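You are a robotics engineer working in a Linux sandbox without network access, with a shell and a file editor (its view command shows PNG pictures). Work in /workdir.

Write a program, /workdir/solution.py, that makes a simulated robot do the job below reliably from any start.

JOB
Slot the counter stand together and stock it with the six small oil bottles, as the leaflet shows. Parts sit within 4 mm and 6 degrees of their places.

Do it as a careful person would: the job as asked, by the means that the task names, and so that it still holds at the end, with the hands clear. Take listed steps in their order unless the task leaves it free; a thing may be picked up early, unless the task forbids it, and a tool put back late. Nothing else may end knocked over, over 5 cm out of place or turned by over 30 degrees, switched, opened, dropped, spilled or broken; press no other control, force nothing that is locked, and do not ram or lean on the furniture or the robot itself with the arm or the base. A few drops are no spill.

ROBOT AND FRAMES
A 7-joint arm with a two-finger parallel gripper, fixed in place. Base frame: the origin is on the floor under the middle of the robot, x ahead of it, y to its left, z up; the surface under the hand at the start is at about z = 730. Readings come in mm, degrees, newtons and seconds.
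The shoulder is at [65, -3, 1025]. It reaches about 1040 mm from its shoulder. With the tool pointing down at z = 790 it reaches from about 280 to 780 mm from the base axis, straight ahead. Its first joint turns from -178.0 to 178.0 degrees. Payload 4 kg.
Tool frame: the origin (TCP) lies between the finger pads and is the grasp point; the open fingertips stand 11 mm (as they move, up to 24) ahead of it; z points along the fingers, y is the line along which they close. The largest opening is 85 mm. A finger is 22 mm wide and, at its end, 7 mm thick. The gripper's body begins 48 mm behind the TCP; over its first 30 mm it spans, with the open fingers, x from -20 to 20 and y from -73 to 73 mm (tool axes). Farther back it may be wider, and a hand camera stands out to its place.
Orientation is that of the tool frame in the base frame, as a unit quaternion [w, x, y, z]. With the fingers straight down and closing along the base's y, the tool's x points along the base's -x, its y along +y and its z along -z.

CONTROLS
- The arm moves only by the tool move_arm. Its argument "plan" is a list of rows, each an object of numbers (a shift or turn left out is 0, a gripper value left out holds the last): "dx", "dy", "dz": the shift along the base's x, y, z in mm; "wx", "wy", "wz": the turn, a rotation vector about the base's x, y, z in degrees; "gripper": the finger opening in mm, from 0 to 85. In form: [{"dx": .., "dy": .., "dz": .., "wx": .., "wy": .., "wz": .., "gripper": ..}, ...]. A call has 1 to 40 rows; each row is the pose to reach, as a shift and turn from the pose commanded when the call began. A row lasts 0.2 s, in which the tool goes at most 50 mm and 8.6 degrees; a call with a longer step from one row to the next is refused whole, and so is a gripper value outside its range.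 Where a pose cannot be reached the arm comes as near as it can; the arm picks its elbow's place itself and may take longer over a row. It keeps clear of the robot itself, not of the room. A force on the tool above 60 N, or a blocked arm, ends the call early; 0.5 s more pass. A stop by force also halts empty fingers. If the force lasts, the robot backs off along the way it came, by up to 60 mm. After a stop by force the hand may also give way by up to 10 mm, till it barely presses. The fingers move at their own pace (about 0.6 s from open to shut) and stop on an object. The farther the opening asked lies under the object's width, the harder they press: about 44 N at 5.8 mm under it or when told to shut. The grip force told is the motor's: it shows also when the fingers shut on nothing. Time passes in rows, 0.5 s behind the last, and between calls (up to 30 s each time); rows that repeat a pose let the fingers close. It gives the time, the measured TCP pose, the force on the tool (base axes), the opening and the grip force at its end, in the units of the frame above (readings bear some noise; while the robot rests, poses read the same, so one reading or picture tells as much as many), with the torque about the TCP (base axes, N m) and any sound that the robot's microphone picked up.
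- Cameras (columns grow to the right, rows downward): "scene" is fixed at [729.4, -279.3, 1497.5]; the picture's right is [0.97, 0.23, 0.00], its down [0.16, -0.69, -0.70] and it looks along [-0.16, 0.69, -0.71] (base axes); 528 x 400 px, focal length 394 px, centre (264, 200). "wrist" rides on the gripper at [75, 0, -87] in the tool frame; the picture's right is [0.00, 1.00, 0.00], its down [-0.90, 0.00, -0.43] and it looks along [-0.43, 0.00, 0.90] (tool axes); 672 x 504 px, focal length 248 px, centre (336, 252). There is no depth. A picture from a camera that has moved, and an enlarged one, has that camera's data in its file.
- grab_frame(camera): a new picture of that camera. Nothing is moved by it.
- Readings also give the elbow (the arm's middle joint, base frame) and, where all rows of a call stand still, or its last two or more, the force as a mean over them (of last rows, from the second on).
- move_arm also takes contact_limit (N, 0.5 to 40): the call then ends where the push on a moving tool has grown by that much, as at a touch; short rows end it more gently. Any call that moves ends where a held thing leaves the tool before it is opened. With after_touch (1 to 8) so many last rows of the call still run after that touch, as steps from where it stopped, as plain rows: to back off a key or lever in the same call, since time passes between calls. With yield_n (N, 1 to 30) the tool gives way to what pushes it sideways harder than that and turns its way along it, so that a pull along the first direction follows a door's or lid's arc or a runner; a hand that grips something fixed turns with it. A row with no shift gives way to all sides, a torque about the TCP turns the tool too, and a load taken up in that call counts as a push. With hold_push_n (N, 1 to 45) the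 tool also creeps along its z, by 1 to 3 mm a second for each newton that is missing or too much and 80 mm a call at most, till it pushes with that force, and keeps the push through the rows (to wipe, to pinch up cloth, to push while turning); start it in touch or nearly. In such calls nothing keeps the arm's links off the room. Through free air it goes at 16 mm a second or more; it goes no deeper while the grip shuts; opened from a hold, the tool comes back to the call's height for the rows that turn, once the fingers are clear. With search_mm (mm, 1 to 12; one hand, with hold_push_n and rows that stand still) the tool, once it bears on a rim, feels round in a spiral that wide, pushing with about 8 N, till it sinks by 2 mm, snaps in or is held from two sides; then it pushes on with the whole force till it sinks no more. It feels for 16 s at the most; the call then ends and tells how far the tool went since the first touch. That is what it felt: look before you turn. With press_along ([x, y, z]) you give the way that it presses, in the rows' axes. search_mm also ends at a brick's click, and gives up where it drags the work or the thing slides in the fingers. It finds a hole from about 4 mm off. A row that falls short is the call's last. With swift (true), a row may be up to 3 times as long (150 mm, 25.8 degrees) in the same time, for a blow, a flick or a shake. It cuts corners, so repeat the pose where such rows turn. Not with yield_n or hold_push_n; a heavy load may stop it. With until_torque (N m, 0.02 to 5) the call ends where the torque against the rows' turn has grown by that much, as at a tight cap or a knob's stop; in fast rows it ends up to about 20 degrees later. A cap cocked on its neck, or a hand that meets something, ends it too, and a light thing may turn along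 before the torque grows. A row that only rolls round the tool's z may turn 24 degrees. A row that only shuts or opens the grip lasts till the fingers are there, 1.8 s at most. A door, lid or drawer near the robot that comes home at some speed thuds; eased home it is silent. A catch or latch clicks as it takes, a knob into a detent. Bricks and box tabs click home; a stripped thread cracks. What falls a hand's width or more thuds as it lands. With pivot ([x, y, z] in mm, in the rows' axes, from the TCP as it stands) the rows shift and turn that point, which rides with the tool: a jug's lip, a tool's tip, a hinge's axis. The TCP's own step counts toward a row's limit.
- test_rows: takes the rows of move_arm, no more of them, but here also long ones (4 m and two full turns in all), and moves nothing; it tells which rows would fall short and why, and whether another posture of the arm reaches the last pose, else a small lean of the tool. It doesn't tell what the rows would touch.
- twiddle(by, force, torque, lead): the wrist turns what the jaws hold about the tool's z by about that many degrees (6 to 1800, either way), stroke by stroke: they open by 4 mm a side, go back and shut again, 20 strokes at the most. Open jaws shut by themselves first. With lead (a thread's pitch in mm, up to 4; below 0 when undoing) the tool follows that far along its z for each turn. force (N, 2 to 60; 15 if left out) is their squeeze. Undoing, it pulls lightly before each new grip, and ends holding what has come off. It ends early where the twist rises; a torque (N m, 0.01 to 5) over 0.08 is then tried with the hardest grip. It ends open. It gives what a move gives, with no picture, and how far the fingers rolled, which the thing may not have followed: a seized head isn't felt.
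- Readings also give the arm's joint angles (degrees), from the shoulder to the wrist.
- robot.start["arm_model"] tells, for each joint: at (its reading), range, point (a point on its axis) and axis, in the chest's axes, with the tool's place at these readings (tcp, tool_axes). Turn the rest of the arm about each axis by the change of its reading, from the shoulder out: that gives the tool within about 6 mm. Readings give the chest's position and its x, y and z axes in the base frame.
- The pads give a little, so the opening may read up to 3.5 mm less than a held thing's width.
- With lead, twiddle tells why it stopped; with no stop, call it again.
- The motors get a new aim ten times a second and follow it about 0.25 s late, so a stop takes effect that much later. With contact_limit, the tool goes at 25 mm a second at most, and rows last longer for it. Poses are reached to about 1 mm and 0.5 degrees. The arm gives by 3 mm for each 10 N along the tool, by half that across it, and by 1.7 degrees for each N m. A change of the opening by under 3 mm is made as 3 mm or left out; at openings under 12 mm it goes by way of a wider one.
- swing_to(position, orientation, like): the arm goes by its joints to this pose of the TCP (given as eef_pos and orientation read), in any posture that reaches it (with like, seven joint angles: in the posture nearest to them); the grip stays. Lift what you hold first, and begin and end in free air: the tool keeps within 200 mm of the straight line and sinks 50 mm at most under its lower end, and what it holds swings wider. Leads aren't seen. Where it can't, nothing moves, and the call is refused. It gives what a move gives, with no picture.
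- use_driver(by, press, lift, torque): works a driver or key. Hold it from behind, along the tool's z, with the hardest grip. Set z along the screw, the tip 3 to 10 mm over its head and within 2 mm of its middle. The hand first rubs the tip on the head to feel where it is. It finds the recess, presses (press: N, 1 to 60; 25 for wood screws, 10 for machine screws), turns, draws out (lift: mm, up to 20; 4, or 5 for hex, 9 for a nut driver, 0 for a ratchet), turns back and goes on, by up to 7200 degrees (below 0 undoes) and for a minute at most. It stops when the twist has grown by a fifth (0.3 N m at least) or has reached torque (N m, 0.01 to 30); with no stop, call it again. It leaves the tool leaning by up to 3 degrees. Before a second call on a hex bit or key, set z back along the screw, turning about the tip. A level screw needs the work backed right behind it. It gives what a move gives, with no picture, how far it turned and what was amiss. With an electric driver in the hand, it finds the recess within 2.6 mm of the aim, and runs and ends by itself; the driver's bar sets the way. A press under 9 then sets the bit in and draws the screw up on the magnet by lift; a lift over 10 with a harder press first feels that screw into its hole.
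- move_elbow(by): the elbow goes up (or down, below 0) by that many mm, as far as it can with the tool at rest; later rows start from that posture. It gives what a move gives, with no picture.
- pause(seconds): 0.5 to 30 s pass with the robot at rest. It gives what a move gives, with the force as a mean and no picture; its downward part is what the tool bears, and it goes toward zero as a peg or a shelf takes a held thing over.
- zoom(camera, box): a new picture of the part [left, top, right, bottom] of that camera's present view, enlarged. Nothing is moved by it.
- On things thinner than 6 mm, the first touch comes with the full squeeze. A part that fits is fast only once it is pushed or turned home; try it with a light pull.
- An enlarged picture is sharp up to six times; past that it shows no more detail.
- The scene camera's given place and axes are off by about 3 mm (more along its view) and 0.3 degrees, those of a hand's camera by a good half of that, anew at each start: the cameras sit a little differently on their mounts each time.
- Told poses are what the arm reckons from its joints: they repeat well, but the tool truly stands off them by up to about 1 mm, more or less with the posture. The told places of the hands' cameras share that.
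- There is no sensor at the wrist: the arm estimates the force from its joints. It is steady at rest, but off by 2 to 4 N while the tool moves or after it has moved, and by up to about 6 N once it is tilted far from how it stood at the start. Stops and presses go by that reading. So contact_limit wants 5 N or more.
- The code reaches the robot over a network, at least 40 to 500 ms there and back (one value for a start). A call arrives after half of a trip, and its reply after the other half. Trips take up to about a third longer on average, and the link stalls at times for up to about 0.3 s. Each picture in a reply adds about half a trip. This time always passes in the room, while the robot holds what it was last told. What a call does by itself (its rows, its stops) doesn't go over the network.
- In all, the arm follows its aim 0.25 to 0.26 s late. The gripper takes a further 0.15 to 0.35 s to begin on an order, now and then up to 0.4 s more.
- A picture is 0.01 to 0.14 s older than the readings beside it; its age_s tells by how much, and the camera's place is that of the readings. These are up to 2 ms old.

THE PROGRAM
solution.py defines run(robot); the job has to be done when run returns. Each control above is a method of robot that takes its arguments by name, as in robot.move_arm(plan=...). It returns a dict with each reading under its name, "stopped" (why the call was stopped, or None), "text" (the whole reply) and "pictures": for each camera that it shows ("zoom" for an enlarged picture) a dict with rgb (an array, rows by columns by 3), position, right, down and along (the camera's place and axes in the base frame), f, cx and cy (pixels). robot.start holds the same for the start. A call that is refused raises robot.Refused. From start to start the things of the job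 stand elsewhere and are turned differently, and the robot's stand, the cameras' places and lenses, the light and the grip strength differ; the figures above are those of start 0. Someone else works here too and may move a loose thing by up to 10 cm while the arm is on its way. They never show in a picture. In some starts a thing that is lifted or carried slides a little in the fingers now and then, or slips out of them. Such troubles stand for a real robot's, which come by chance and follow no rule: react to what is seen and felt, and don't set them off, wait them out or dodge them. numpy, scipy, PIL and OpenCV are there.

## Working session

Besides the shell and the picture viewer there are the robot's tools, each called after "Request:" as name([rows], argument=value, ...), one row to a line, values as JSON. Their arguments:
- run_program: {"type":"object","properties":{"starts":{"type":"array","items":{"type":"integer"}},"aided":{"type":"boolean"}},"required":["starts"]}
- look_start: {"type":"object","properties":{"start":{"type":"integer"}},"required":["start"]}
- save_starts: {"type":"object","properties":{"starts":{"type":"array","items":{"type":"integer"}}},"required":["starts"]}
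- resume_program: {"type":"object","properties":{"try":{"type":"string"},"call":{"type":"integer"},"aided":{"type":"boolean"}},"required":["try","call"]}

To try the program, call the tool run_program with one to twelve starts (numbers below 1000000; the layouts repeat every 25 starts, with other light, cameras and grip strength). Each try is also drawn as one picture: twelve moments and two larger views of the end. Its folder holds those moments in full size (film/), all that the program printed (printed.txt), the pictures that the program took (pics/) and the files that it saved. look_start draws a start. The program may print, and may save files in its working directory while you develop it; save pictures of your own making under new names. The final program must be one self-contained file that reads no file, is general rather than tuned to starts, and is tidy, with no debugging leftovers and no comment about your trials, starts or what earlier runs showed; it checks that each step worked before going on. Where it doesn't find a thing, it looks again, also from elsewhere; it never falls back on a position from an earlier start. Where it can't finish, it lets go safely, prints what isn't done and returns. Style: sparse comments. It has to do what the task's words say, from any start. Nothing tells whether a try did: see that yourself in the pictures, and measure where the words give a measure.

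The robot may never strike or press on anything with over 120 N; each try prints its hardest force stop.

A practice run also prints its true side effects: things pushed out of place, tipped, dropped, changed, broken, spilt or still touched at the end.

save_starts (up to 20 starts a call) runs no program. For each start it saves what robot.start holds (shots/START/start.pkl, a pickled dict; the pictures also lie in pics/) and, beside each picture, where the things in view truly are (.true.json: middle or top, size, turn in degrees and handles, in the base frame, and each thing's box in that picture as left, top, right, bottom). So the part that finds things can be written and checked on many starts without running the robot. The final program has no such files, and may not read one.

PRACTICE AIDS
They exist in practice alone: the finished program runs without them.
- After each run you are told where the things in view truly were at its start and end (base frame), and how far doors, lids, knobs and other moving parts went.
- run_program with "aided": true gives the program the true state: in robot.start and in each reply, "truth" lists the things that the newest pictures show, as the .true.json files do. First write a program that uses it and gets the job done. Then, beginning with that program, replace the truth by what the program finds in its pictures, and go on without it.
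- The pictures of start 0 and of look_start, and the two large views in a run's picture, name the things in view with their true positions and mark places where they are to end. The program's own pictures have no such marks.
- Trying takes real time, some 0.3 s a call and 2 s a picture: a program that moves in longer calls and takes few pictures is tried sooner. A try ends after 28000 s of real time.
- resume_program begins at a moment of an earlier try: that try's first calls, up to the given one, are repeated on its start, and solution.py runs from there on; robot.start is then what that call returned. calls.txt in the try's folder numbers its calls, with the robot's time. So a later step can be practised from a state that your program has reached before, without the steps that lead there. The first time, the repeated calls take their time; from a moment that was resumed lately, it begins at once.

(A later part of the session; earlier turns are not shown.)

View /tmp/m.png

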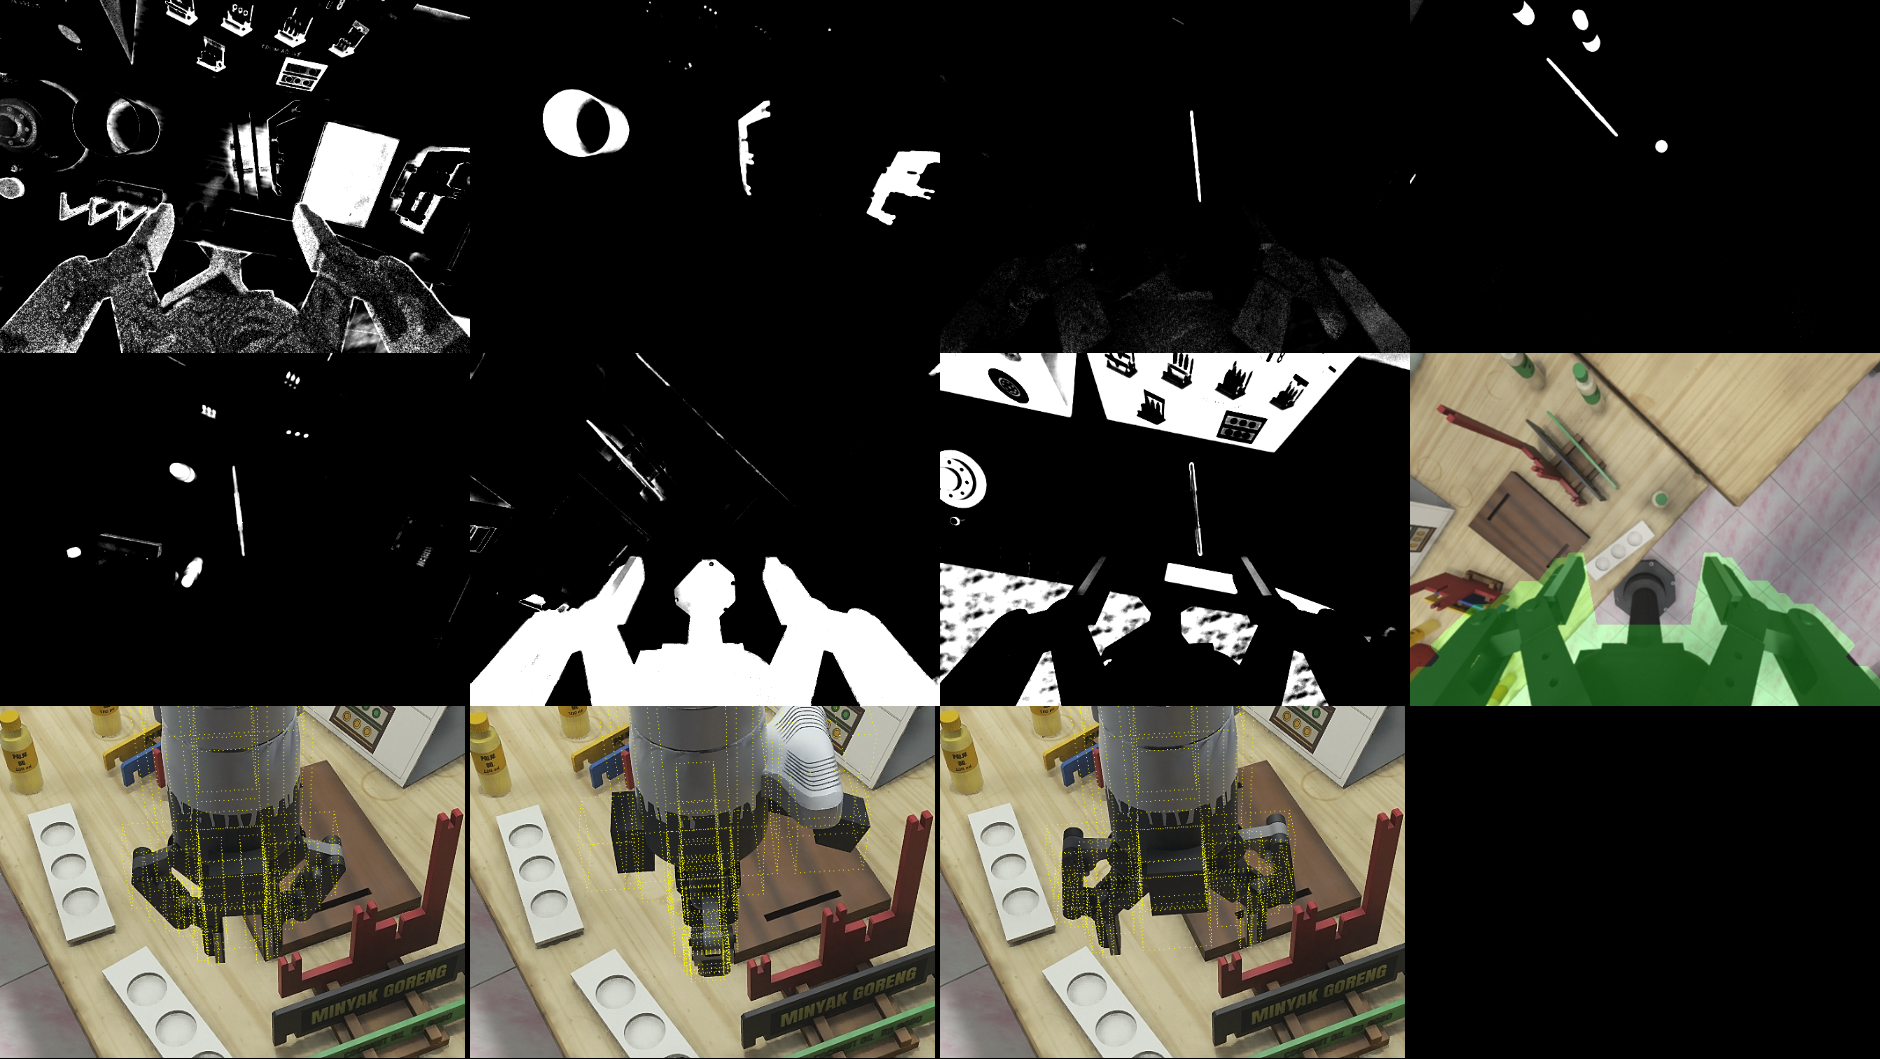

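```bash
cd /workdir; ls; ls dev runs; cat dev/a_geom.py; cat dev/b_shapes.py
```

```text
dev
pics
runs
shots
solution.py
start0
tab.py
dev:
a_geom.py
b_shapes.py
base.py
c_vision.py
hd.py
lib.py
mont.py
t_cal.py
t_cal2.py
t_col.py
t_det.py
util.py
x_motion0.py

runs:
002_start0
003_start0
004_start0
005_start0
006_start0
007_start0
007_start1
007_start4
"""Slot the counter stand together and stock it, as its leaflet shows.

Parts are found by colour, placed by fitting their outlines to wrist pictures,
measured again in the fingers, and set in with a guarded descent.
Poses are 4x4 matrices in mm. A part's frame has its origin at the middle of
its underside, x along its length and y across the faces that are gripped.
"""
import itertools

import cv2
import numpy as np
from scipy import ndimage
from scipy.optimize import least_squares
from scipy.spatial.transform import Rotation

inv = np.linalg.inv
norm = np.linalg.norm


def frame(x=0., y=0., z=0., yaw=0., pitch=0.):
    T = np.eye(4)
    T[:3, :3] = Rotation.from_euler('ZY', [yaw, pitch], degrees=True).as_matrix()
    T[:3, 3] = x, y, z
    return T


def twist(v):
    """Pose from a shift in mm and a rotation vector in degrees."""
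    T = np.eye(4)
    T[:3, :3] = cv2.Rodrigues(np.radians(np.array(v[3:], float)))[0]
    T[:3, 3] = v[:3]
    return T


def untwist(T):
    return np.r_[T[:3, 3], Rotation.from_matrix(T[:3, :3]).as_rotvec(degrees=True)]


def apply(T, points):
    return np.asarray(points, float) @ T[:3, :3].T + T[:3, 3]


def shifted(T, x=0., y=0., z=0.):
    T = T.copy()
    T[:3, 3] += x, y, z
    return T


def yaw_of(T):
    return np.degrees(np.arctan2(T[1, 0], T[0, 0]))


def wrap(angle):
    return (angle + 180.) % 360. - 180.


FINGERS_DOWN = np.diag([1., -1., -1., 1.])


def tool_at(x, y, z, side, lean=0.):
    """Fingers down with the camera toward the bearing `side`; with lean they point that way too."""
    return frame(x, y, z, side, -lean) @ FINGERS_DOWN


# ---------------------------------------------------------------- shapes

def edge(a, b, n1, n2, step=3.):
    """Samples along an edge: point, direction and the normals of the two faces."""
    a, b = np.array(a, float), np.array(b, float)
    length = norm(b - a)
    if length < 3.5:
        return []
    n = max(1, int((length - 2) / step))
    return [(a + (b - a) * (1 + (length - 2) * (i + .5) / n) / length, (b - a) / length, n1, n2)
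            for i in range(n)]


def prism(profile, axis, low, high):
    """Edges of a counter-clockwise outline drawn out along the axis (1: y, 2: z)."""
    def lift(p, c):
        return np.insert(np.array(p, float), axis, c)
    pts = np.array(profile, float)
    runs = np.roll(pts, -1, 0) - pts
    normals = runs[:, ::-1] * (1, -1) / norm(runs, axis=1)[:, None]
    out = []
    for i, p in enumerate(pts):
        side = lift(normals[i], 0)
        for c, way in ((low, -1), (high, 1)):
            out += edge(lift(p, c), lift(p + runs[i], c), side, lift((0, 0), way))
        turn = runs[i - 1, 0] * runs[i, 1] - runs[i - 1, 1] * runs[i, 0]
        if turn > 0 and min(norm(runs[i - 1]), norm(runs[i])) > 3.5:
            out += edge(lift(p, low), lift(p, high), lift(normals[i - 1], 0), side, 2.)
    return out


def circle(x, radius, z, n, outward=1, up=1):
    out = []
    for a in np.arange(n) * 2 * np.pi / n:
        r = np.array([np.cos(a), np.sin(a), 0.])
        out.append((r * radius + (x, 0, z), np.array([-r[1], r[0], 0.]), r * outward, np.array([0., 0., up])))
    return out


def rectangle(x0, x1, y0, y1):
    return [(x0, y0), (x1, y0), (x1, y1), (x0, y1)]


def corners(box):
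    return np.array(list(itertools.product(*np.reshape(box, (3, 2)))), float)


def grid(xs, ys, zs):
    return list(itertools.product(xs, ys, zs))


def ring(radius, z, n):
    return [sample[0] for sample in circle(0, radius, z, n)]


def wire(boxes, step=9.):
    """Points along the edges of boxes."""
    out = []
    for box in boxes:
        for a, b in itertools.combinations(corners(box), 2):
            if np.count_nonzero(a != b) == 1:
                out.append(np.linspace(a, b, int(norm(b - a) / step) + 2))
    return np.vstack(out)


COLOURS = ('brown', 'red', 'blue', 'green', 'yellow', 'black', 'white')


class Shape:
    """Edges to fit, boxes (x0, x1, y0, y1, z0, z1) that fill the body, and points on and off its colour."""

    def __init__(self, name, colour, edges, boxes, inside=(), outside=()):
        self.name, self.colour = name, COLOURS.index(colour)
        self.points, self.tangents, self.n1, self.n2 = (np.array(c, float) for c in zip(*edges))
        self.colours = np.full(len(self.points), self.colour)
        self.boxes = np.array(boxes, float)
        self.wire = wire(self.boxes)
        self.inside, self.outside = np.array(inside, float), np.array(outside, float)
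        self.low, self.high = self.boxes[:, 0::2].min(0), self.boxes[:, 1::2].max(0)
        self.middle = (self.low + self.high) / 2
        self.rounds = []

    @staticmethod
    def joined(members):
        """One shape from (shape, pose) pairs that lie square to each other."""
        edges, boxes = [], []
        for shape, T in members:
            edges += zip(apply(T, shape.points), *(v @ T[:3, :3].T for v in (shape.tangents, shape.n1, shape.n2)))
            for box in shape.boxes:
                c = apply(T, corners(box))
                boxes.append(np.c_[c.min(0), c.max(0)].ravel())
        whole = Shape('stand', 'brown', edges, boxes)
        whole.colours = np.concatenate([shape.colours for shape, _ in members])
        return whole


SPAN, BOARD_END = 95., 113.
FOOT_HEIGHT, TAB, CAP = 20., 12., 11.8
POCKETS = (-57., 0., 57.)


def make_foot():
    edges = prism(rectangle(-125, 125, -95, 95), 2, 0, FOOT_HEIGHT)
    edges = [e for e in edges if e[0][2] > 1]
    for x in (-SPAN, SPAN):
        slot = rectangle(x - 5.1, x + 5.1, -45.6, 45.6)[::-1]
        edges += [e for e in prism(slot, 2, 0, FOOT_HEIGHT) if e[0][2] > FOOT_HEIGHT - 1]
    return Shape('foot', 'brown', edges, [(-125, 125, -95, 95, 0, FOOT_HEIGHT)],
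                 grid((0, -60, 60, -118, 118), (0, -88, 88), (20,)),
                 grid((-135, 135), (-80, 0, 80), (20,)) + grid((-110, -40, 40, 110), (-105, 105), (20,)))


def make_panel():
    def fork(x, top):
        return [(x + 11, top - 1.5), (x + 9.5, top), (x + 5.1, top), (x + 3.6, top - 1.5), (x + 3.6, top - 14),
                (x - 3.6, top - 14), (x - 3.6, top - 1.5), (x - 5.1, top), (x - 9.5, top), (x - 11, top - 1.5)]
    outline = ([(-89, TAB), (-45, TAB), (-45, 1.5), (-43.5, 0), (43.5, 0), (45, 1.5), (45, TAB), (89, TAB)]
               + fork(78, 207) + [(67, 74), (44.1, 74), (42.6, 72.5), (42.6, 47), (35.4, 47), (35.4, 72.5),
                                  (33.9, 74), (11, 74)] + fork(0, 112) + [(-11, 32), (-67, 32)] + fork(-78, 70))
    blocks = [(-45, 45, 0, TAB), (-89, 89, TAB, 32), (-89, -67, 32, 70), (-11, 11, 32, 112),
              (11, 67, 32, 74), (67, 89, 32, 207)]
    return Shape('side panel', 'red', prism(outline, 1, -4.5, 4.5),
                 [(x0, x1, -4.5, 4.5, z0, z1) for x0, x1, z0, z1 in blocks],
                 grid((25,), (0,), (65,)) + grid((-82, -40, 0, 40, 82), (0,), (22,)) + grid((-78,), (0,), (52,))
                 + grid((0,), (0,), (60, 92)) + grid((55,), (0,), (65,)) + grid((78,), (0,), (70, 110, 150, 188)),
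                 grid((-100,), (0,), (20, 65)) + grid((102,), (0,), (150, 205)) + grid((-78,), (-14, 14), (72,))
                 + grid((0,), (-14, 14), (114,)) + grid((78,), (-16, 16), (209,)))


def make_board(name, colour, height, notch):
    outline = [(-BOARD_END, 0)]
    for x in (-SPAN, SPAN):
        outline += [(x - 6.6, 0), (x - 5.1, 1.5), (x - 5.1, notch), (x + 5.1, notch), (x + 5.1, 1.5), (x + 6.6, 0)]
    outline += [(BOARD_END, 0), (BOARD_END, height - 2), (BOARD_END - 2, height),
                (2 - BOARD_END, height), (-BOARD_END, height - 2)]
    shape = Shape(name, colour, prism(outline, 1, -3, 3), [(-BOARD_END, BOARD_END, -3, 3, 0, height)],
                  grid((0, -36, 36, -72, 72, -108, 108), (0,), (height - 3, height - 12)),
                  grid((-122, 122), (0,), (height, height - 10)) + grid((-90, 0, 90), (-14, 14), (height + 4,)))
    shape.notch = notch
    return shape


def make_shelf():
    edges = prism(rectangle(-105, 105, -27, 27), 2, 6, 12)
    for x in POCKETS:
        edges += circle(x, 20.5, 12, 36, outward=-1)
    return Shape('shelf', 'white', edges, [(-105, 105, -27, 27, 6, 12), (-90, 90, -27, 27, 0, 6)],
                 grid((28, -28, -99, 99), (0, -21, 21), (12,)),
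                 grid((-113, 113), (-15, 15), (12,)) + grid((-90, -30, 30, 90), (-35, 35), (12,)))


def make_bottle(name, colour):
    edges = circle(0, CAP, 115.7, 48) + circle(0, 19.2, 38, 48, up=0) + circle(0, 19.2, 74, 48, up=0)
    boxes = [(-a, a, -b, b, 0, 90) for a, b in ((18, 6), (13.4, 13.4), (6, 18))]
    boxes += [(-a, a, -b, b, 90, 115.5) for a, b in ((11, 4), (8.2, 8.2), (4, 11))]
    shape = Shape(name, colour, edges, boxes, [(0, 0, 114), (0, 0, 106), (0, 0, 56)] + ring(8, 116, 6),
                  ring(27, 116, 10))
    shape.rounds = [(CAP, 102, 115), (19.2, 39, 73)]
    return shape


FOOT, PANEL, SHELF = make_foot(), make_panel(), make_shelf()
BRACE = make_board('cross brace', 'blue', 36, 18)
GREEN_RAIL = make_board('green rail', 'green', 28, 12)
YELLOW_RAIL = make_board('yellow rail', 'yellow', 28, 12)
SIGN = make_board('sign board', 'black', 55, 12)
GREEN_BOTTLE = make_bottle('green bottle', 'green')
YELLOW_BOTTLE = make_bottle('yellow bottle', 'yellow')



def fingertip(width):
    """How far the fingertips stand ahead of the TCP."""
    return np.sqrt(57. ** 2 - (width / 2 - 6) ** 2) - 32.8


class Body:
    """The hand at one opening, as boxes in the tool frame."""

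    def __init__(self, width):
        tip, h = fingertip(width), width / 2
        finger = [(11, h, h + 7.5, tip - 38, tip), (11, h + 7, h + 14, tip - 40, tip - 6),
                  (20, max(h - 16, min(h, 6)), h + 15, -70, tip - 37), (14, h + 14, h + 24, tip - 58, tip - 39),
                  (14, h + 20, h + 32, tip - 62, tip - 45), (12, 20, h / 2 + 48, -70, tip - 55),
                  (12, 20, max(64, h + 31), -95, tip - 68)]
        boxes = [(-x, x, *sorted((side * y0, side * y1)), z0, z1) for x, y0, y1, z0, z1 in finger for side in (1, -1)]
        boxes.append((-20, 20, -20, 20, -78, -48))
        self.front = np.array(boxes + [(-68, 38, -38, 38, -112, -74)], float)
        boxes += [(-a, a, -b, b, -300, -78) for a, b in ((45, 20), (35, 35), (20, 45))]
        boxes += [(-68, -38, -19, 19, -112, -72), (56, 97, -19, 19, -122, -76), (40, 86, -47, 47, -205, -138)]
        self.boxes = np.array(boxes, float)
        self.wire = wire(self.boxes)


def box_distance(points, boxes):
    beyond = np.maximum(boxes[:, 0::2] - points[:, None], points[:, None] - boxes[:, 1::2])
    return (norm(np.maximum(beyond, 0), axis=2) + np.minimum(beyond.max(2), 0)).min()


def gap(a, a_pose, b, b_pose, enough=30.):
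    """The least distance between two bodies, up to `enough`."""
    least, T = enough, inv(b_pose) @ a_pose
    for one, other, pose in ((a, b, T), (b, a, inv(T))):
        p = apply(pose, one.wire)
        low, high = other.boxes[:, 0::2].min(0), other.boxes[:, 1::2].max(0)
        p = p[np.all((p > low - least) & (p < high + least), axis=1)]
        if len(p):
            least = min(least, box_distance(p, other.boxes))
    return least
```

```bash
cd /workdir; cat dev/c_vision.py; cat dev/x_motion0.py; cat dev/hd.py; cat dev/lib.py; cat dev/mont.py
```

```text
# ---------------------------------------------------------------- pictures

def tints(rgb):
    """Log ratios of red to green and green to blue, and log brightness."""
    v = np.log(rgb + 8.)
    return np.stack([v[..., 0] - v[..., 1], v[..., 1] - v[..., 2], v.mean(-1)], -1)


def table_tint(rgb):
    t = tints(np.asarray(rgb, np.float32)[::4, ::4]).reshape(-1, 3)
    wood = (t[:, 0] > -.05) & (t[:, 0] < .3) & (t[:, 1] > .13) & (t[:, 1] < .6) & (t[:, 2] > 4.3)
    return np.median(t[wood] if wood.sum() > 200 else t, axis=0)


def likeness(rgb, colour, wood):
    """How well pixels match a colour (0 to 1), judged against the table's wood."""
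    def ramp(v, zero, one):
        return np.clip((v - zero) / (one - zero), 0, 1)
    rg, gb, light = np.moveaxis(tints(rgb) - wood.astype(np.float32), -1, 0)
    name = COLOURS[colour]
    if name == 'red':
        return ramp(rg, .18, .32) * ramp(gb, .12, .0)
    if name == 'blue':
        return ramp(gb, -.24, -.34) * ramp(rg, -.04, -.12)
    if name == 'green':
        return ramp(rg, -.1, -.2) * ramp(gb, -.2, -.08)
    if name == 'yellow':
        return ramp(gb, .1, .28) * ramp(rg, -.08, 0) * ramp(rg, .35, .25)
    if name == 'white':
        return ramp(gb, -.08, -.14) * ramp(light, -.6, -.3) * ramp(rg, .03, -.03) * ramp(rg, -.24, -.16)
    if name == 'black':
        return ramp(light, -.35, -.6) * ramp(rg, .05, -.01) * ramp(rg, -.24, -.16) * ramp(gb, .02, -.08)
    return ramp(light, -.1, -.3) * ramp(gb, .06, -.01) * ramp(rg, -.09, -.03) * ramp(rg, .3, .2)


class View:
    """One picture with the pose of its camera (x right, y down, z along)."""

    def __init__(self, picture, wood):
        u, _, vt = np.linalg.svd(np.array([picture[k] for k in ('right', 'down', 'along')], float).T)
        self.told = np.eye(4)
        self.told[:3, :3], self.told[:3, 3] = u @ vt, picture['position']
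        self.pose = self.told
        self.f, self.centre = picture['f'], np.array([picture['cx'], picture['cy']]) - .5
        self.rgb = np.asarray(picture['rgb'], np.float32)
        self.wood = wood
        self.hand = []

    def project(self, points, pose=None):
        pose = self.pose if pose is None else pose
        q = (np.asarray(points, float) - pose[:3, 3]) @ pose[:3, :3]
        return q[..., :2] / np.maximum(q[..., 2:], 1.) * self.f + self.centre

    def shows(self, pixels, margin=0):
        h, w = self.rgb.shape[:2]
        return np.all((pixels >= margin) & (pixels <= (w - 1 - margin, h - 1 - margin)), axis=-1)

    def cover(self, bodies):
        """A mask of the pixels that (boxes, pose) pairs cover."""
        mask = np.zeros(self.rgb.shape[:2], np.uint8)
        for boxes, pose in bodies:
            for box in boxes:
                outline = self.project(apply(pose, corners(box))).clip(-9999, 9999)
                cv2.fillConvexPoly(mask, cv2.convexHull(outline.round().astype(np.int32)), 1)
        return cv2.dilate(mask, np.ones((5, 5), np.uint8)) > 0


def hidden(points, eye, pose, boxes, grow):
    """Which points the boxes of a body at `pose` hide from the eye."""
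    T = inv(pose)
    p = apply(T, points)[:, None]
    d = apply(T, eye) - p
    d[np.abs(d) < 1e-9] = 1e-9
    a, b = (boxes[:, 0::2] - grow - p) / d, (boxes[:, 1::2] + grow - p) / d
    enter, leave = np.minimum(a, b).max(2), np.maximum(a, b).min(2)
    return ((enter < leave) & (leave > 0) & (enter < 1)).any(1)


def limbs(shape, eye):
    """The edges along which the round stretches of a shape meet the eye."""
    out = []
    for radius, low, high in shape.rounds:
        if norm(eye[:2]) > 1.3 * radius:
            for way in (1, -1):
                a = np.arctan2(eye[1], eye[0]) + way * np.arccos(radius / norm(eye[:2]))
                n = np.array([np.cos(a), np.sin(a), 0.])
                ahead = .3 * way * np.array([n[1], -n[0], 0.])
                out += edge(n * radius + (0, 0, low), n * radius + (0, 0, high), n + ahead, n - ahead, 2.)
    return out


class Edges:
    """The edges of a shape that a view should show, with the contrast found across each."""

    def __init__(self, view, shape, pose, reach, others=()):
        self.view = view
        eye = apply(inv(pose), view.pose[:3, 3])
        points, tangents, n1, n2, colours = shape.points, shape.tangents, shape.n1, shape.n2, shape.colours
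        extra = limbs(shape, eye)
        if extra:
            points, tangents, n1, n2 = (np.vstack([a, b]) for a, b in zip((points, tangents, n1, n2), zip(*extra)))
            colours = np.full(len(points), shape.colour)
        distance = norm(eye - points, axis=1)
        f1, f2 = ((n * (eye - points)).sum(1) / distance for n in (n1, n2))
        world = apply(pose, points)
        pixels = view.project(world)
        keep = (np.maximum(f1, f2) > .03) & view.shows(pixels, 4)
        keep[keep] = ~hidden(points[keep], eye, np.eye(4), shape.boxes, -.3)
        for boxes, place in [*view.hand, *others]:
            keep[keep] = ~hidden(world[keep], view.pose[:3, 3], place, boxes, .3)
        self.points, self.pixels, self.scale = points[keep], pixels[keep], view.f / distance[keep]
        self.count = len(self.points)
        if not self.count:
            return
        along = view.project(apply(pose, self.points + tangents[keep] * .1)) - self.pixels
        along /= norm(along, axis=1)[:, None] + 1e-9
        self.normals = along[:, ::-1] * (1, -1)
        front = np.where((f1 > f2)[:, None], n2, n1) + .01 * (n1 + n2)
        outward = view.project(apply(pose, self.points + front[keep] * .1)) - self.pixels
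        self.normals *= np.where((outward * self.normals).sum(1) < 0, -1, 1)[:, None]
        self.outline = np.minimum(f1, f2)[keep] < 0
        self.half = int(min(200, reach * self.scale.max() + 6))
        lines = self.pixels[:, None] + np.arange(-self.half, self.half + 1)[:, None] * self.normals[:, None]
        rgb = 0
        for t in (-2, -1, 0, 1, 2):
            at = (lines + t * along[:, None]).astype(np.float32)
            rgb += cv2.remap(view.rgb, at[..., 0], at[..., 1], cv2.INTER_LINEAR, borderMode=cv2.BORDER_REPLICATE) / 5
        self.slope = norm(ndimage.gaussian_filter1d(rgb, 1.1, axis=1, order=1), axis=2)
        self.slope[~view.shows(lines)] = 0
        own = np.zeros_like(self.slope)
        for colour in np.unique(colours[keep]):
            rows = colours[keep] == colour
            own[rows] = likeness(rgb[rows], colour, view.wood)
        within = np.maximum(np.roll(own, 2, axis=1), np.roll(own, 4, axis=1))
        within = np.where(self.outline[:, None], within, np.maximum(within, np.roll(own, -3, axis=1)))
        s = self.slope
        peak = (s > np.roll(s, 1, axis=1)) & (s >= np.roll(s, -1, axis=1))
        self.merit = peak * s ** 2 / (s ** 2 + (1 + .025 * rgb.mean(2)) ** 2) * (.25 + .75 * within)

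    def offsets(self, pose, camera=None):
        """How far each sample moves across its edge, in pixels."""
        return ((self.view.project(apply(pose, self.points), camera) - self.pixels) * self.normals).sum(1)

    def match(self, pose, gate):
        """The likeliest contrast peak within `gate` mm of each sample: its offset and merit."""
        s, rows = self.slope, np.arange(self.count)
        away = np.arange(-self.half, self.half + 1) - self.offsets(pose)[:, None]
        merit = self.merit * np.clip(1 - (away / np.maximum(gate * self.scale, 1.8)[:, None]) ** 2, 0, 1)
        k = merit.argmax(1).clip(1, s.shape[1] - 2)
        a, b, c = s[rows, k - 1], s[rows, k], s[rows, k + 1]
        offset = k - self.half + np.clip(.5 * (a - c) / np.minimum(a - 2 * b + c, -1e-6), -.5, .5)
        return offset, self.merit[rows, k] * (merit[rows, k] > 0)

    def noise(self):
        return np.hypot(.3, .15 * self.scale)


def fit(views, shape, pose, spread, others=(), pivot=None):
    """Shift and turn a shape, by up to `spread` in its own axes, till its edges lie on those in the views.

    Gives the pose and the share of the outline that the pictures bear out.
    """
    spread = np.array(spread, float)
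    free = np.flatnonzero(spread)
    centre = frame(*(shape.middle if pivot is None else pivot))
    radius = norm(shape.high - shape.low) / 2
    travel = spread * np.r_[1, 1, 1, [np.radians(radius)] * 3]

    def moved(x):
        v = np.zeros(6)
        v[free] = x * spread[free]
        return pose @ centre @ twist(v) @ inv(centre)

    def edges(x, reach):
        sets = [Edges(view, shape, moved(x), reach, others) for view in views]
        return [e for e in sets if e.count]

    def slopes(sets, x):
        steps = [moved(x + .01 * d) for d in np.eye(len(free))]
        return [np.stack([e.offsets(T) - e.offsets(moved(x)) for T in steps], 1) / .01 for e in sets]

    x, share = np.zeros(len(free)), 1.
    widest = np.argsort(-travel[free])[:3]
    while share * travel.max() > 1.5:
        sets = edges(x, share * norm(travel[free][widest]))
        tries = np.zeros((15 ** len(widest), len(free)))
        tries[:, widest] = list(itertools.product(np.linspace(-share, share, 15), repeat=len(widest)))
        score = -.02 * ((x + tries) ** 2).sum(1)
        for e, J in zip(sets, slopes(sets, x)):
            rows = np.arange(0, e.count, 1 + e.count // 350)
            blur = max(1., share * travel.max() / 14 * np.median(e.scale))
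            near = ndimage.maximum_filter1d(e.merit[rows], 1 + 2 * int(blur * .7), axis=1)
            near = ndimage.gaussian_filter1d(near, blur * .7, axis=1)
            k = (tries @ J[rows].T + e.half + .5).astype(int).clip(0, 2 * e.half)
            score += near[np.arange(len(rows)), k].mean(1) * e.count / sum(s.count for s in sets)
        x, share = x + tries[score.argmax()], share / 4
    for gate in (1.5, .9, .6):
        sets = edges(x, gate)
        if sum(e.count for e in sets) < 20:
            return pose, 0.
        found = [e.match(moved(x), gate) for e in sets]
        noise = np.concatenate([e.noise() for e in sets])
        J = np.vstack(slopes(sets, x)) / noise[:, None]
        miss, merit = np.concatenate([f[0] for f in found]) / noise, np.concatenate([f[1] for f in found])
        step = np.zeros(len(free))
        for _ in range(6):
            weight = merit / (1 + (miss - J @ step) ** 2 / 2)
            step = np.linalg.solve((J.T * weight) @ J + 20 * np.eye(len(free)), (J.T * weight) @ miss - 20 * x)
        x = x + step
    outline = np.concatenate([e.outline for e in sets])
    held_up = (merit > .35) & (np.abs(miss - J @ step) < 3)
    return moved(x), float(held_up[outline].sum() / max(outline.sum(), 20))


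def candidates(views, shape, rest, around, radius, others=(), count=8):
    """Poses, best first, at which the colours in the views suit a shape that lies as `rest` does."""
    maps = []
    for view in views:
        like = cv2.GaussianBlur(likeness(view.rgb, shape.colour, view.wood), (0, 0), .8)
        like[view.cover([*view.hand, *others])] = np.nan
        maps.append(np.pad(like, 1, constant_values=np.nan))

    def seen(points):
        total, looks = np.zeros(points.shape[:-1]), np.zeros(points.shape[:-1])
        for view, like in zip(views, maps):
            k = (view.project(points) + 1.5).astype(int)
            value = like[k[..., 1].clip(0, like.shape[0] - 1), k[..., 0].clip(0, like.shape[1] - 1)]
            total += np.nan_to_num(value)
            looks += ~np.isnan(value)
        return total, looks

    inside, outside = apply(rest, shape.inside), apply(rest, shape.outside)
    anchor = inside[0] * (1, 1, 0)
    steps = np.arange(-radius, radius + 1, 6. if shape is FOOT else 3.)
    spots = np.array(np.meshgrid(around[0] + steps, around[1] + steps, [0.])).reshape(3, -1).T
    total, looks = seen(spots + (0, 0, inside[0, 2]))
    spots = spots[total > .45 * np.maximum(looks, 1)]
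    upright = rest[2, 2] > .9
    turn = 1 if shape.rounds and upright else 180 if upright and shape is not PANEL else 360
    scored = []
    for yaw in np.arange(0, turn, 3.):
        R = frame(yaw=yaw)
        rim = apply(R, inside[[len(inside) // 2, -1]] - anchor)
        total, looks = seen(spots[:, None] + rim)
        at = spots[total.sum(1) >= .3 * looks.sum(1)]
        on, on_looks = seen(at[:, None] + apply(R, inside - anchor))
        off, off_looks = seen(at[:, None] + apply(R, outside - anchor))
        score = (on / (on_looks + .15)).mean(1) - (off.sum(1) + .3) / (off_looks.sum(1) + 1)
        scored.append(np.c_[score, at - apply(R, anchor), np.full(len(at), yaw)])
    scored = np.vstack(scored)
    scored = scored[scored[:, 0] > .15]
    out = []
    while len(scored) and len(out) < count:
        score, x, y, _, yaw = scored[scored[:, 0].argmax()]
        out.append((score, frame(x, y, 0, yaw) @ rest))
        apart = np.abs((scored[:, 4] - yaw + turn / 2) % turn - turn / 2)
        scored = scored[(norm(scored[:, 1:3] - (x, y), axis=1) > 18) | (apart > 12)]
    return out

SHOULDER = np.array([60., 0., 1025.])
def bearing(p):
    return np.degrees(np.arctan2(p[1] - SHOULDER[1], p[0] - SHOULDER[0]))

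class Arm:
    def __init__(self, robot):
        self.robot = robot
        self.note(robot.start)

    def note(self, reply):
        self.reply = reply
        w, x, y, z = reply['orientation']
        self.pose = np.eye(4)
        self.pose[:3, :3] = Rotation.from_quat([x, y, z, w]).as_matrix()
        self.pose[:3, 3] = reply['eef_pos']
        return reply

    def go(self, goal, grip=None):
        a = self.pose
        h0 = wrap(yaw_of(a) - bearing(a[:3,3])); j7=self.reply['joint angles'][6]
        h0 = j7 + wrap(h0 - j7)
        y0 = yaw_of(a); dy = wrap(yaw_of(goal) - bearing(goal[:3,3])) - h0 + bearing(goal[:3,3]) - bearing(a[:3,3])
        S0 = frame(yaw=-y0)[:3,:3] @ a[:3,:3]; S1 = frame(yaw=-yaw_of(goal))[:3,:3] @ goal[:3,:3]
        w = Rotation.from_matrix(S1 @ S0.T).as_rotvec()
        d = goal[:3,3]-a[:3,3]
        n = int(max(1, np.ceil(max(norm(d)/45, np.hypot(dy, np.degrees(norm(w)))/7.5))))
        path=[]
        for t in np.linspace(0,1,n+1)[1:]:
            T=frame(*(a[:3,3]+t*d), y0+t*dy); T[:3,:3]=T[:3,:3]@Rotation.from_rotvec(w*t).as_matrix()@S0; path.append(T)
        while path:
            rows=[]
            for T in path[:18]:
                v=np.r_[T[:3,3]-a[:3,3], Rotation.from_matrix(T[:3,:3]@a[:3,:3].T).as_rotvec(degrees=True)]
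                row=dict(zip(('dx','dy','dz','wx','wy','wz'),map(float,v)))
                if grip is not None: row['gripper']=grip
                rows.append(row)
            a=path[:18][-1]; path=path[18:]
            self.note(self.robot.move_arm(plan=rows))
exec(open('/workdir/dev/lib.py').read()); exec(src('a_geom.py','b_shapes.py','c_vision.py'))
import time
np.set_printoptions(precision=2,suppress=True,linewidth=170)
MOUNT=frame(75,0,-87,pitch=-25.5)@frame(yaw=90)
import sys,pickle,json,glob,os
from PIL import Image
def src(*names):
    return ''.join(open('/workdir/dev/'+n).read() for n in names)
def draw(view,items,sc=1):
    im=cv2.resize(view.rgb.astype(np.uint8),None,fx=sc,fy=sc,interpolation=cv2.INTER_CUBIC)
    for shape,pose in items:
        e=Edges(view,shape,pose,1)
        for p in e.pixels: cv2.circle(im,tuple(np.round(((p+.5)*sc-.5)*16).astype(int)),12,(255,0,255),-1,cv2.LINE_AA,4)
    return im
def mont(ims,nc,out='/tmp/m.png'):
    h=max(i.shape[0] for i in ims); w=max(i.shape[1] for i in ims)
    W=np.zeros((h*((len(ims)+nc-1)//nc),w*nc,3),np.uint8)
    for k,i in enumerate(ims):
        if i.ndim==2: i=np.dstack([i]*3)
        W[(k//nc)*h:(k//nc)*h+i.shape[0],(k%nc)*w:(k%nc)*w+i.shape[1]]=i
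    Image.fromarray(W).save(out)
def loadpic(path):
    d=json.load(open(path.replace('.png','.json'))); d['rgb']=np.array(Image.open(path).convert('RGB')); return d
def truth_items(tr):
    out=[]
    for t in tr:
        n=t['name']; c=t['centre']; z=t['foot_top_z'][0]
        m={'stand foot':FOOT,'side panel':PANEL,'cross brace':BRACE,'yellow price rail':YELLOW_RAIL,'green price rail':GREEN_RAIL,'sign board':SIGN,'bottle shelf':SHELF,'small palm oil bottle':YELLOW_BOTTLE,'small coconut oil bottle':GREEN_BOTTLE}.get(n)
        if m: out.append((m,frame(c[0],c[1],z,t['yaw']+(90 if m is PANEL else 0))))
    return out
import sys
from PIL import Image, ImageDraw
out=sys.argv[1]; nc=int(sys.argv[2]); sc=float(sys.argv[3]); fs=sys.argv[4:]
ims=[Image.open(f).convert('RGB') for f in fs]
w=int(max(i.size[0] for i in ims)*sc);h=int(max(i.size[1] for i in ims)*sc)
W=Image.new('RGB',(w*nc,h*((len(ims)+nc-1)//nc)))
for k,i in enumerate(ims):
    i=i.resize((int(i.size[0]*sc),int(i.size[1]*sc)),Image.LANCZOS)
    ImageDraw.Draw(i).text((2,2),fs[k].split('/')[-1],fill=(255,0,255))
    W.paste(i,((k%nc)*w,(k//nc)*h))
W.save(out)
```

```bash
cd /workdir; cat solution.py | tail -80; cat dev/t_cal2.py; cat dev/t_det.py; cat tab.py
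```

```text
    T[:3, 3] += x, y, z
    return T


def yaw_of(T):
    return np.degrees(np.arctan2(T[1, 0], T[0, 0]))


def wrap(angle):
    return (angle + 180.) % 360. - 180.


FINGERS_DOWN = np.diag([1., -1., -1., 1.])


def tool_at(x, y, z, side, lean=0.):
    """Fingers down with the camera toward the bearing `side`; with lean they point that way too."""
    return frame(x, y, z, side, -lean) @ FINGERS_DOWN

SHOULDER = np.array([60., 0., 1025.])
def bearing(p):
    return np.degrees(np.arctan2(p[1] - SHOULDER[1], p[0] - SHOULDER[0]))

class Arm:
    def __init__(self, robot):
        self.robot = robot
        self.note(robot.start)

    def note(self, reply):
        self.reply = reply
        w, x, y, z = reply['orientation']
        self.pose = np.eye(4)
        self.pose[:3, :3] = Rotation.from_quat([x, y, z, w]).as_matrix()
        self.pose[:3, 3] = reply['eef_pos']
        return reply

    def go(self, goal, grip=None):
        a = self.pose
        h0 = wrap(yaw_of(a) - bearing(a[:3,3])); j7=self.reply['joint angles'][6]
        h0 = j7 + wrap(h0 - j7)
        y0 = yaw_of(a); dy = wrap(yaw_of(goal) - bearing(goal[:3,3])) - h0 + bearing(goal[:3,3]) - bearing(a[:3,3])
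        S0 = frame(yaw=-y0)[:3,:3] @ a[:3,:3]; S1 = frame(yaw=-yaw_of(goal))[:3,:3] @ goal[:3,:3]
        w = Rotation.from_matrix(S1 @ S0.T).as_rotvec()
        d = goal[:3,3]-a[:3,3]
        n = int(max(1, np.ceil(max(norm(d)/45, np.hypot(dy, np.degrees(norm(w)))/7.5))))
        path=[]
        for t in np.linspace(0,1,n+1)[1:]:
            T=frame(*(a[:3,3]+t*d), y0+t*dy); T[:3,:3]=T[:3,:3]@Rotation.from_rotvec(w*t).as_matrix()@S0; path.append(T)
        while path:
            rows=[]
            for T in path[:18]:
                v=np.r_[T[:3,3]-a[:3,3], Rotation.from_matrix(T[:3,:3]@a[:3,:3].T).as_rotvec(degrees=True)]
                row=dict(zip(('dx','dy','dz','wx','wy','wz'),map(float,v)))
                if grip is not None: row['gripper']=grip
                rows.append(row)
            a=path[:18][-1]; path=path[18:]
            self.note(self.robot.move_arm(plan=rows))
import pickle
def run(robot):
    a=Arm(robot); log=[]
    tr=robot.start['truth']
    foot=[t for t in tr if t['name']=='stand foot'][0]; c=np.array(foot['centre'])
    def shot(tag,box=None):
        r=robot.zoom(camera='wrist',box=box) if box else robot.grab_frame(camera='wrist')
        log.append(dict(tag=tag,pic=r['pictures']['zoom' if box else 'wrist'],rep={k:v for k,v in a.reply.items() if k not in('pictures','truth')},truth=r.get('truth')))
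    def go(T):
        a.go(T); a.note(robot.pause(seconds=.5))
        print(np.round(untwist(inv(T)@a.pose),2),a.reply['joint angles'],a.reply['stopped'])
    b=bearing(c); r=min(norm(c[:2]-SHOULDER[:2]),630)
    at=lambda r,b:SHOULDER[:2]+r*np.array([np.cos(np.radians(b)),np.sin(np.radians(b))])
    go(tool_at(*at(450,bearing(a.pose[:3,3])),1080,bearing(a.pose[:3,3])))
    for db in (-30,0,30):
        go(tool_at(*at(560,b+db),1090,b+db,15)); shot('survey')
    for h in (-135,-45,45,135):
        go(tool_at(*at(r,b),1005,b+h)); shot('cal',[168,30,504,282])
    go(tool_at(*at(r+30,b),1005,b,25)); shot('cal',[168,60,504,312])
    if robot.start['eef_pos'][0]==254.2 or True:
        for h,dr,db,l in ((90,-60,-8,-15),(90,-60,10,15),(-90,-60,8,0),(0,-120,0,-15)):
            go(tool_at(*at(r+dr,b+db),1010,b+h,l)); shot('more',[140,0,532,294])
    pickle.dump((log,tr),open('log.pkl','wb'))
exec(open('/workdir/dev/t_cal.py').read().split('for run in')[0])
for run in sys.argv[1:]:
    log,tr=pickle.load(open(f'runs/{run}/log.pkl','rb'))
    t=[t for t in tr if t['name']=='stand foot'][0]; F0=frame(*t['centre'][:2],730,t['yaw'])
    V=[View(L['pic']) for L in log if L['tag']!='survey']
    for v in V: v.blockers=[(v.told@inv(MOUNT),HAND)]; v.f0=v.f
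    for n,usef in ((4,0),(5,0),(9,0),(9,1)):
        x=np.zeros(11)
        def setx(x):
            for v in V: v.pose=v.told@twist(x[4:10]); v.f=v.f0*(1+x[10]/100)
            return F0@twist([*x[:3],0,0,x[3]])
        for gate in (6,4,2,1,.8):
            p=setx(x); D=[]
            for v in V[:n]:
                e=Edges(v,FOOT,p,gate); D.append((e,*e.match(p,gate)))
            def res(x):
                p=setx(x)
                return np.concatenate([(e.offsets(p)-o)*w for e,o,w in D]+[x[4:7]*.3,x[7:10]*3,[x[2]*.3,x[10]*(.1 if usef else 1e3)]])
            r=least_squares(res,x,loss='soft_l1',f_scale=.5); x=r.x
        print(run,n,usef,x,round(np.sqrt(np.mean(r.fun**2)),3), 'tool frame',MOUNT[:3,:3]@x[4:7])
exec(open('/workdir/dev/hd.py').read())
XS={'007_start0':[0.01,-2.26,2.39,0.1,-0.02,0.06],'007_start1':[-0.82,-1.73,-0.36,0.13,0.08,0.2],'007_start4':[0.84,-1.84,-2.69,-0.21,0.02,0.07]}
for run in XS:
    log,tr=pickle.load(open(f'runs/{run}/log.pkl','rb'))
    wood=table_tint(log[1]['pic']['rgb']); V=[]
    for L in log[:3]:
        v=View(L['pic'],wood); v.pose=v.told@twist(XS[run]); v.hand=[(Body(85).front,v.told@inv(MOUNT))]; V.append(v)
    items=truth_items(tr); known=[]
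    for sh,z,n in ((FOOT,730,1),(PANEL,742,2),(SHELF,730,2),(GREEN_BOTTLE,730,3),(YELLOW_BOTTLE,730,3),(BRACE,742,1),(SIGN,742,1),(GREEN_RAIL,742,1),(YELLOW_RAIL,742,1)):
        oth=[k for k in known if k[0] is PANEL.boxes or k[0] is SIGN.boxes]
        t0=time.time(); C=candidates(V,sh,frame(z=z),(520,320),620,oth,n+3); t1=time.time(); line=f'{run} {sh.name} {t1-t0:.1f}s '
        for i,(sc,p) in enumerate(C):
            q,sup=fit(V,sh,p,[9,9,0,0,0,0 if sh.rounds else 4],oth)
            d=min(norm(q[:2,3]-T[:2,3]) for s,T in items if s is sh); d0=min(norm(p[:2,3]-T[:2,3]) for s,T in items if s is sh)
            line+=f'| {sc:.2f} {sup:.2f} {d0:.0f}>{d:.1f} '
            if i<n: known.append((sh.boxes,q))
        print(line,f'{time.time()-t1:.1f}s')
ims=[]
v=V[0]
for c in range(7): ims.append((255*likeness(V[0 if c in(3,5) else 2].rgb,c,wood)).astype(np.uint8))
im=v.rgb.copy(); m=v.cover(v.hand); im[m,1]+=60; ims.append(im.clip(0,255).astype(np.uint8))
ims=[cv2.resize(i,None,fx=.7,fy=.7) for i in ims]
for f,w in (('015_zoom',26),('029_zoom',26),('006_zoom',85)):
    v=View(loadpic(f'runs/006_start0/pics/{f}.png'),wood); T=tool_at(620,60,1030,108 if f!='029_zoom' else 18)
    im=v.rgb.copy()
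    for p in v.project(apply(T,wire(Body(w).boxes,3))).astype(int): cv2.circle(im,tuple(p),0,(255,255,0))
    ims.append(cv2.resize(im.astype(np.uint8),None,fx=.88,fy=.88))
mont(ims,4)
import json,pickle,numpy as np,sys
for k in map(int,sys.argv[1:]):
    s=pickle.load(open(f'shots/{k}/start.pkl','rb'))
    T=json.load(open(f'shots/{k}/pics/000_scene.true.json'))['things']
    print('---',k,s['eef_pos'],s['orientation'],s['joint angles'],s['chest position'], np.round(s['pictures']['scene']['position']), round(s['pictures']['scene']['f']), round(s['pictures']['wrist']['f']))
    print('; '.join(f"{t['name'].replace('small ','').replace(' oil bottle','').replace(' price','')} {int(t['centre'][0])},{int(t['centre'][1])},{int(t['centre'][2])} {int(t['yaw'])}" for t in T))
```

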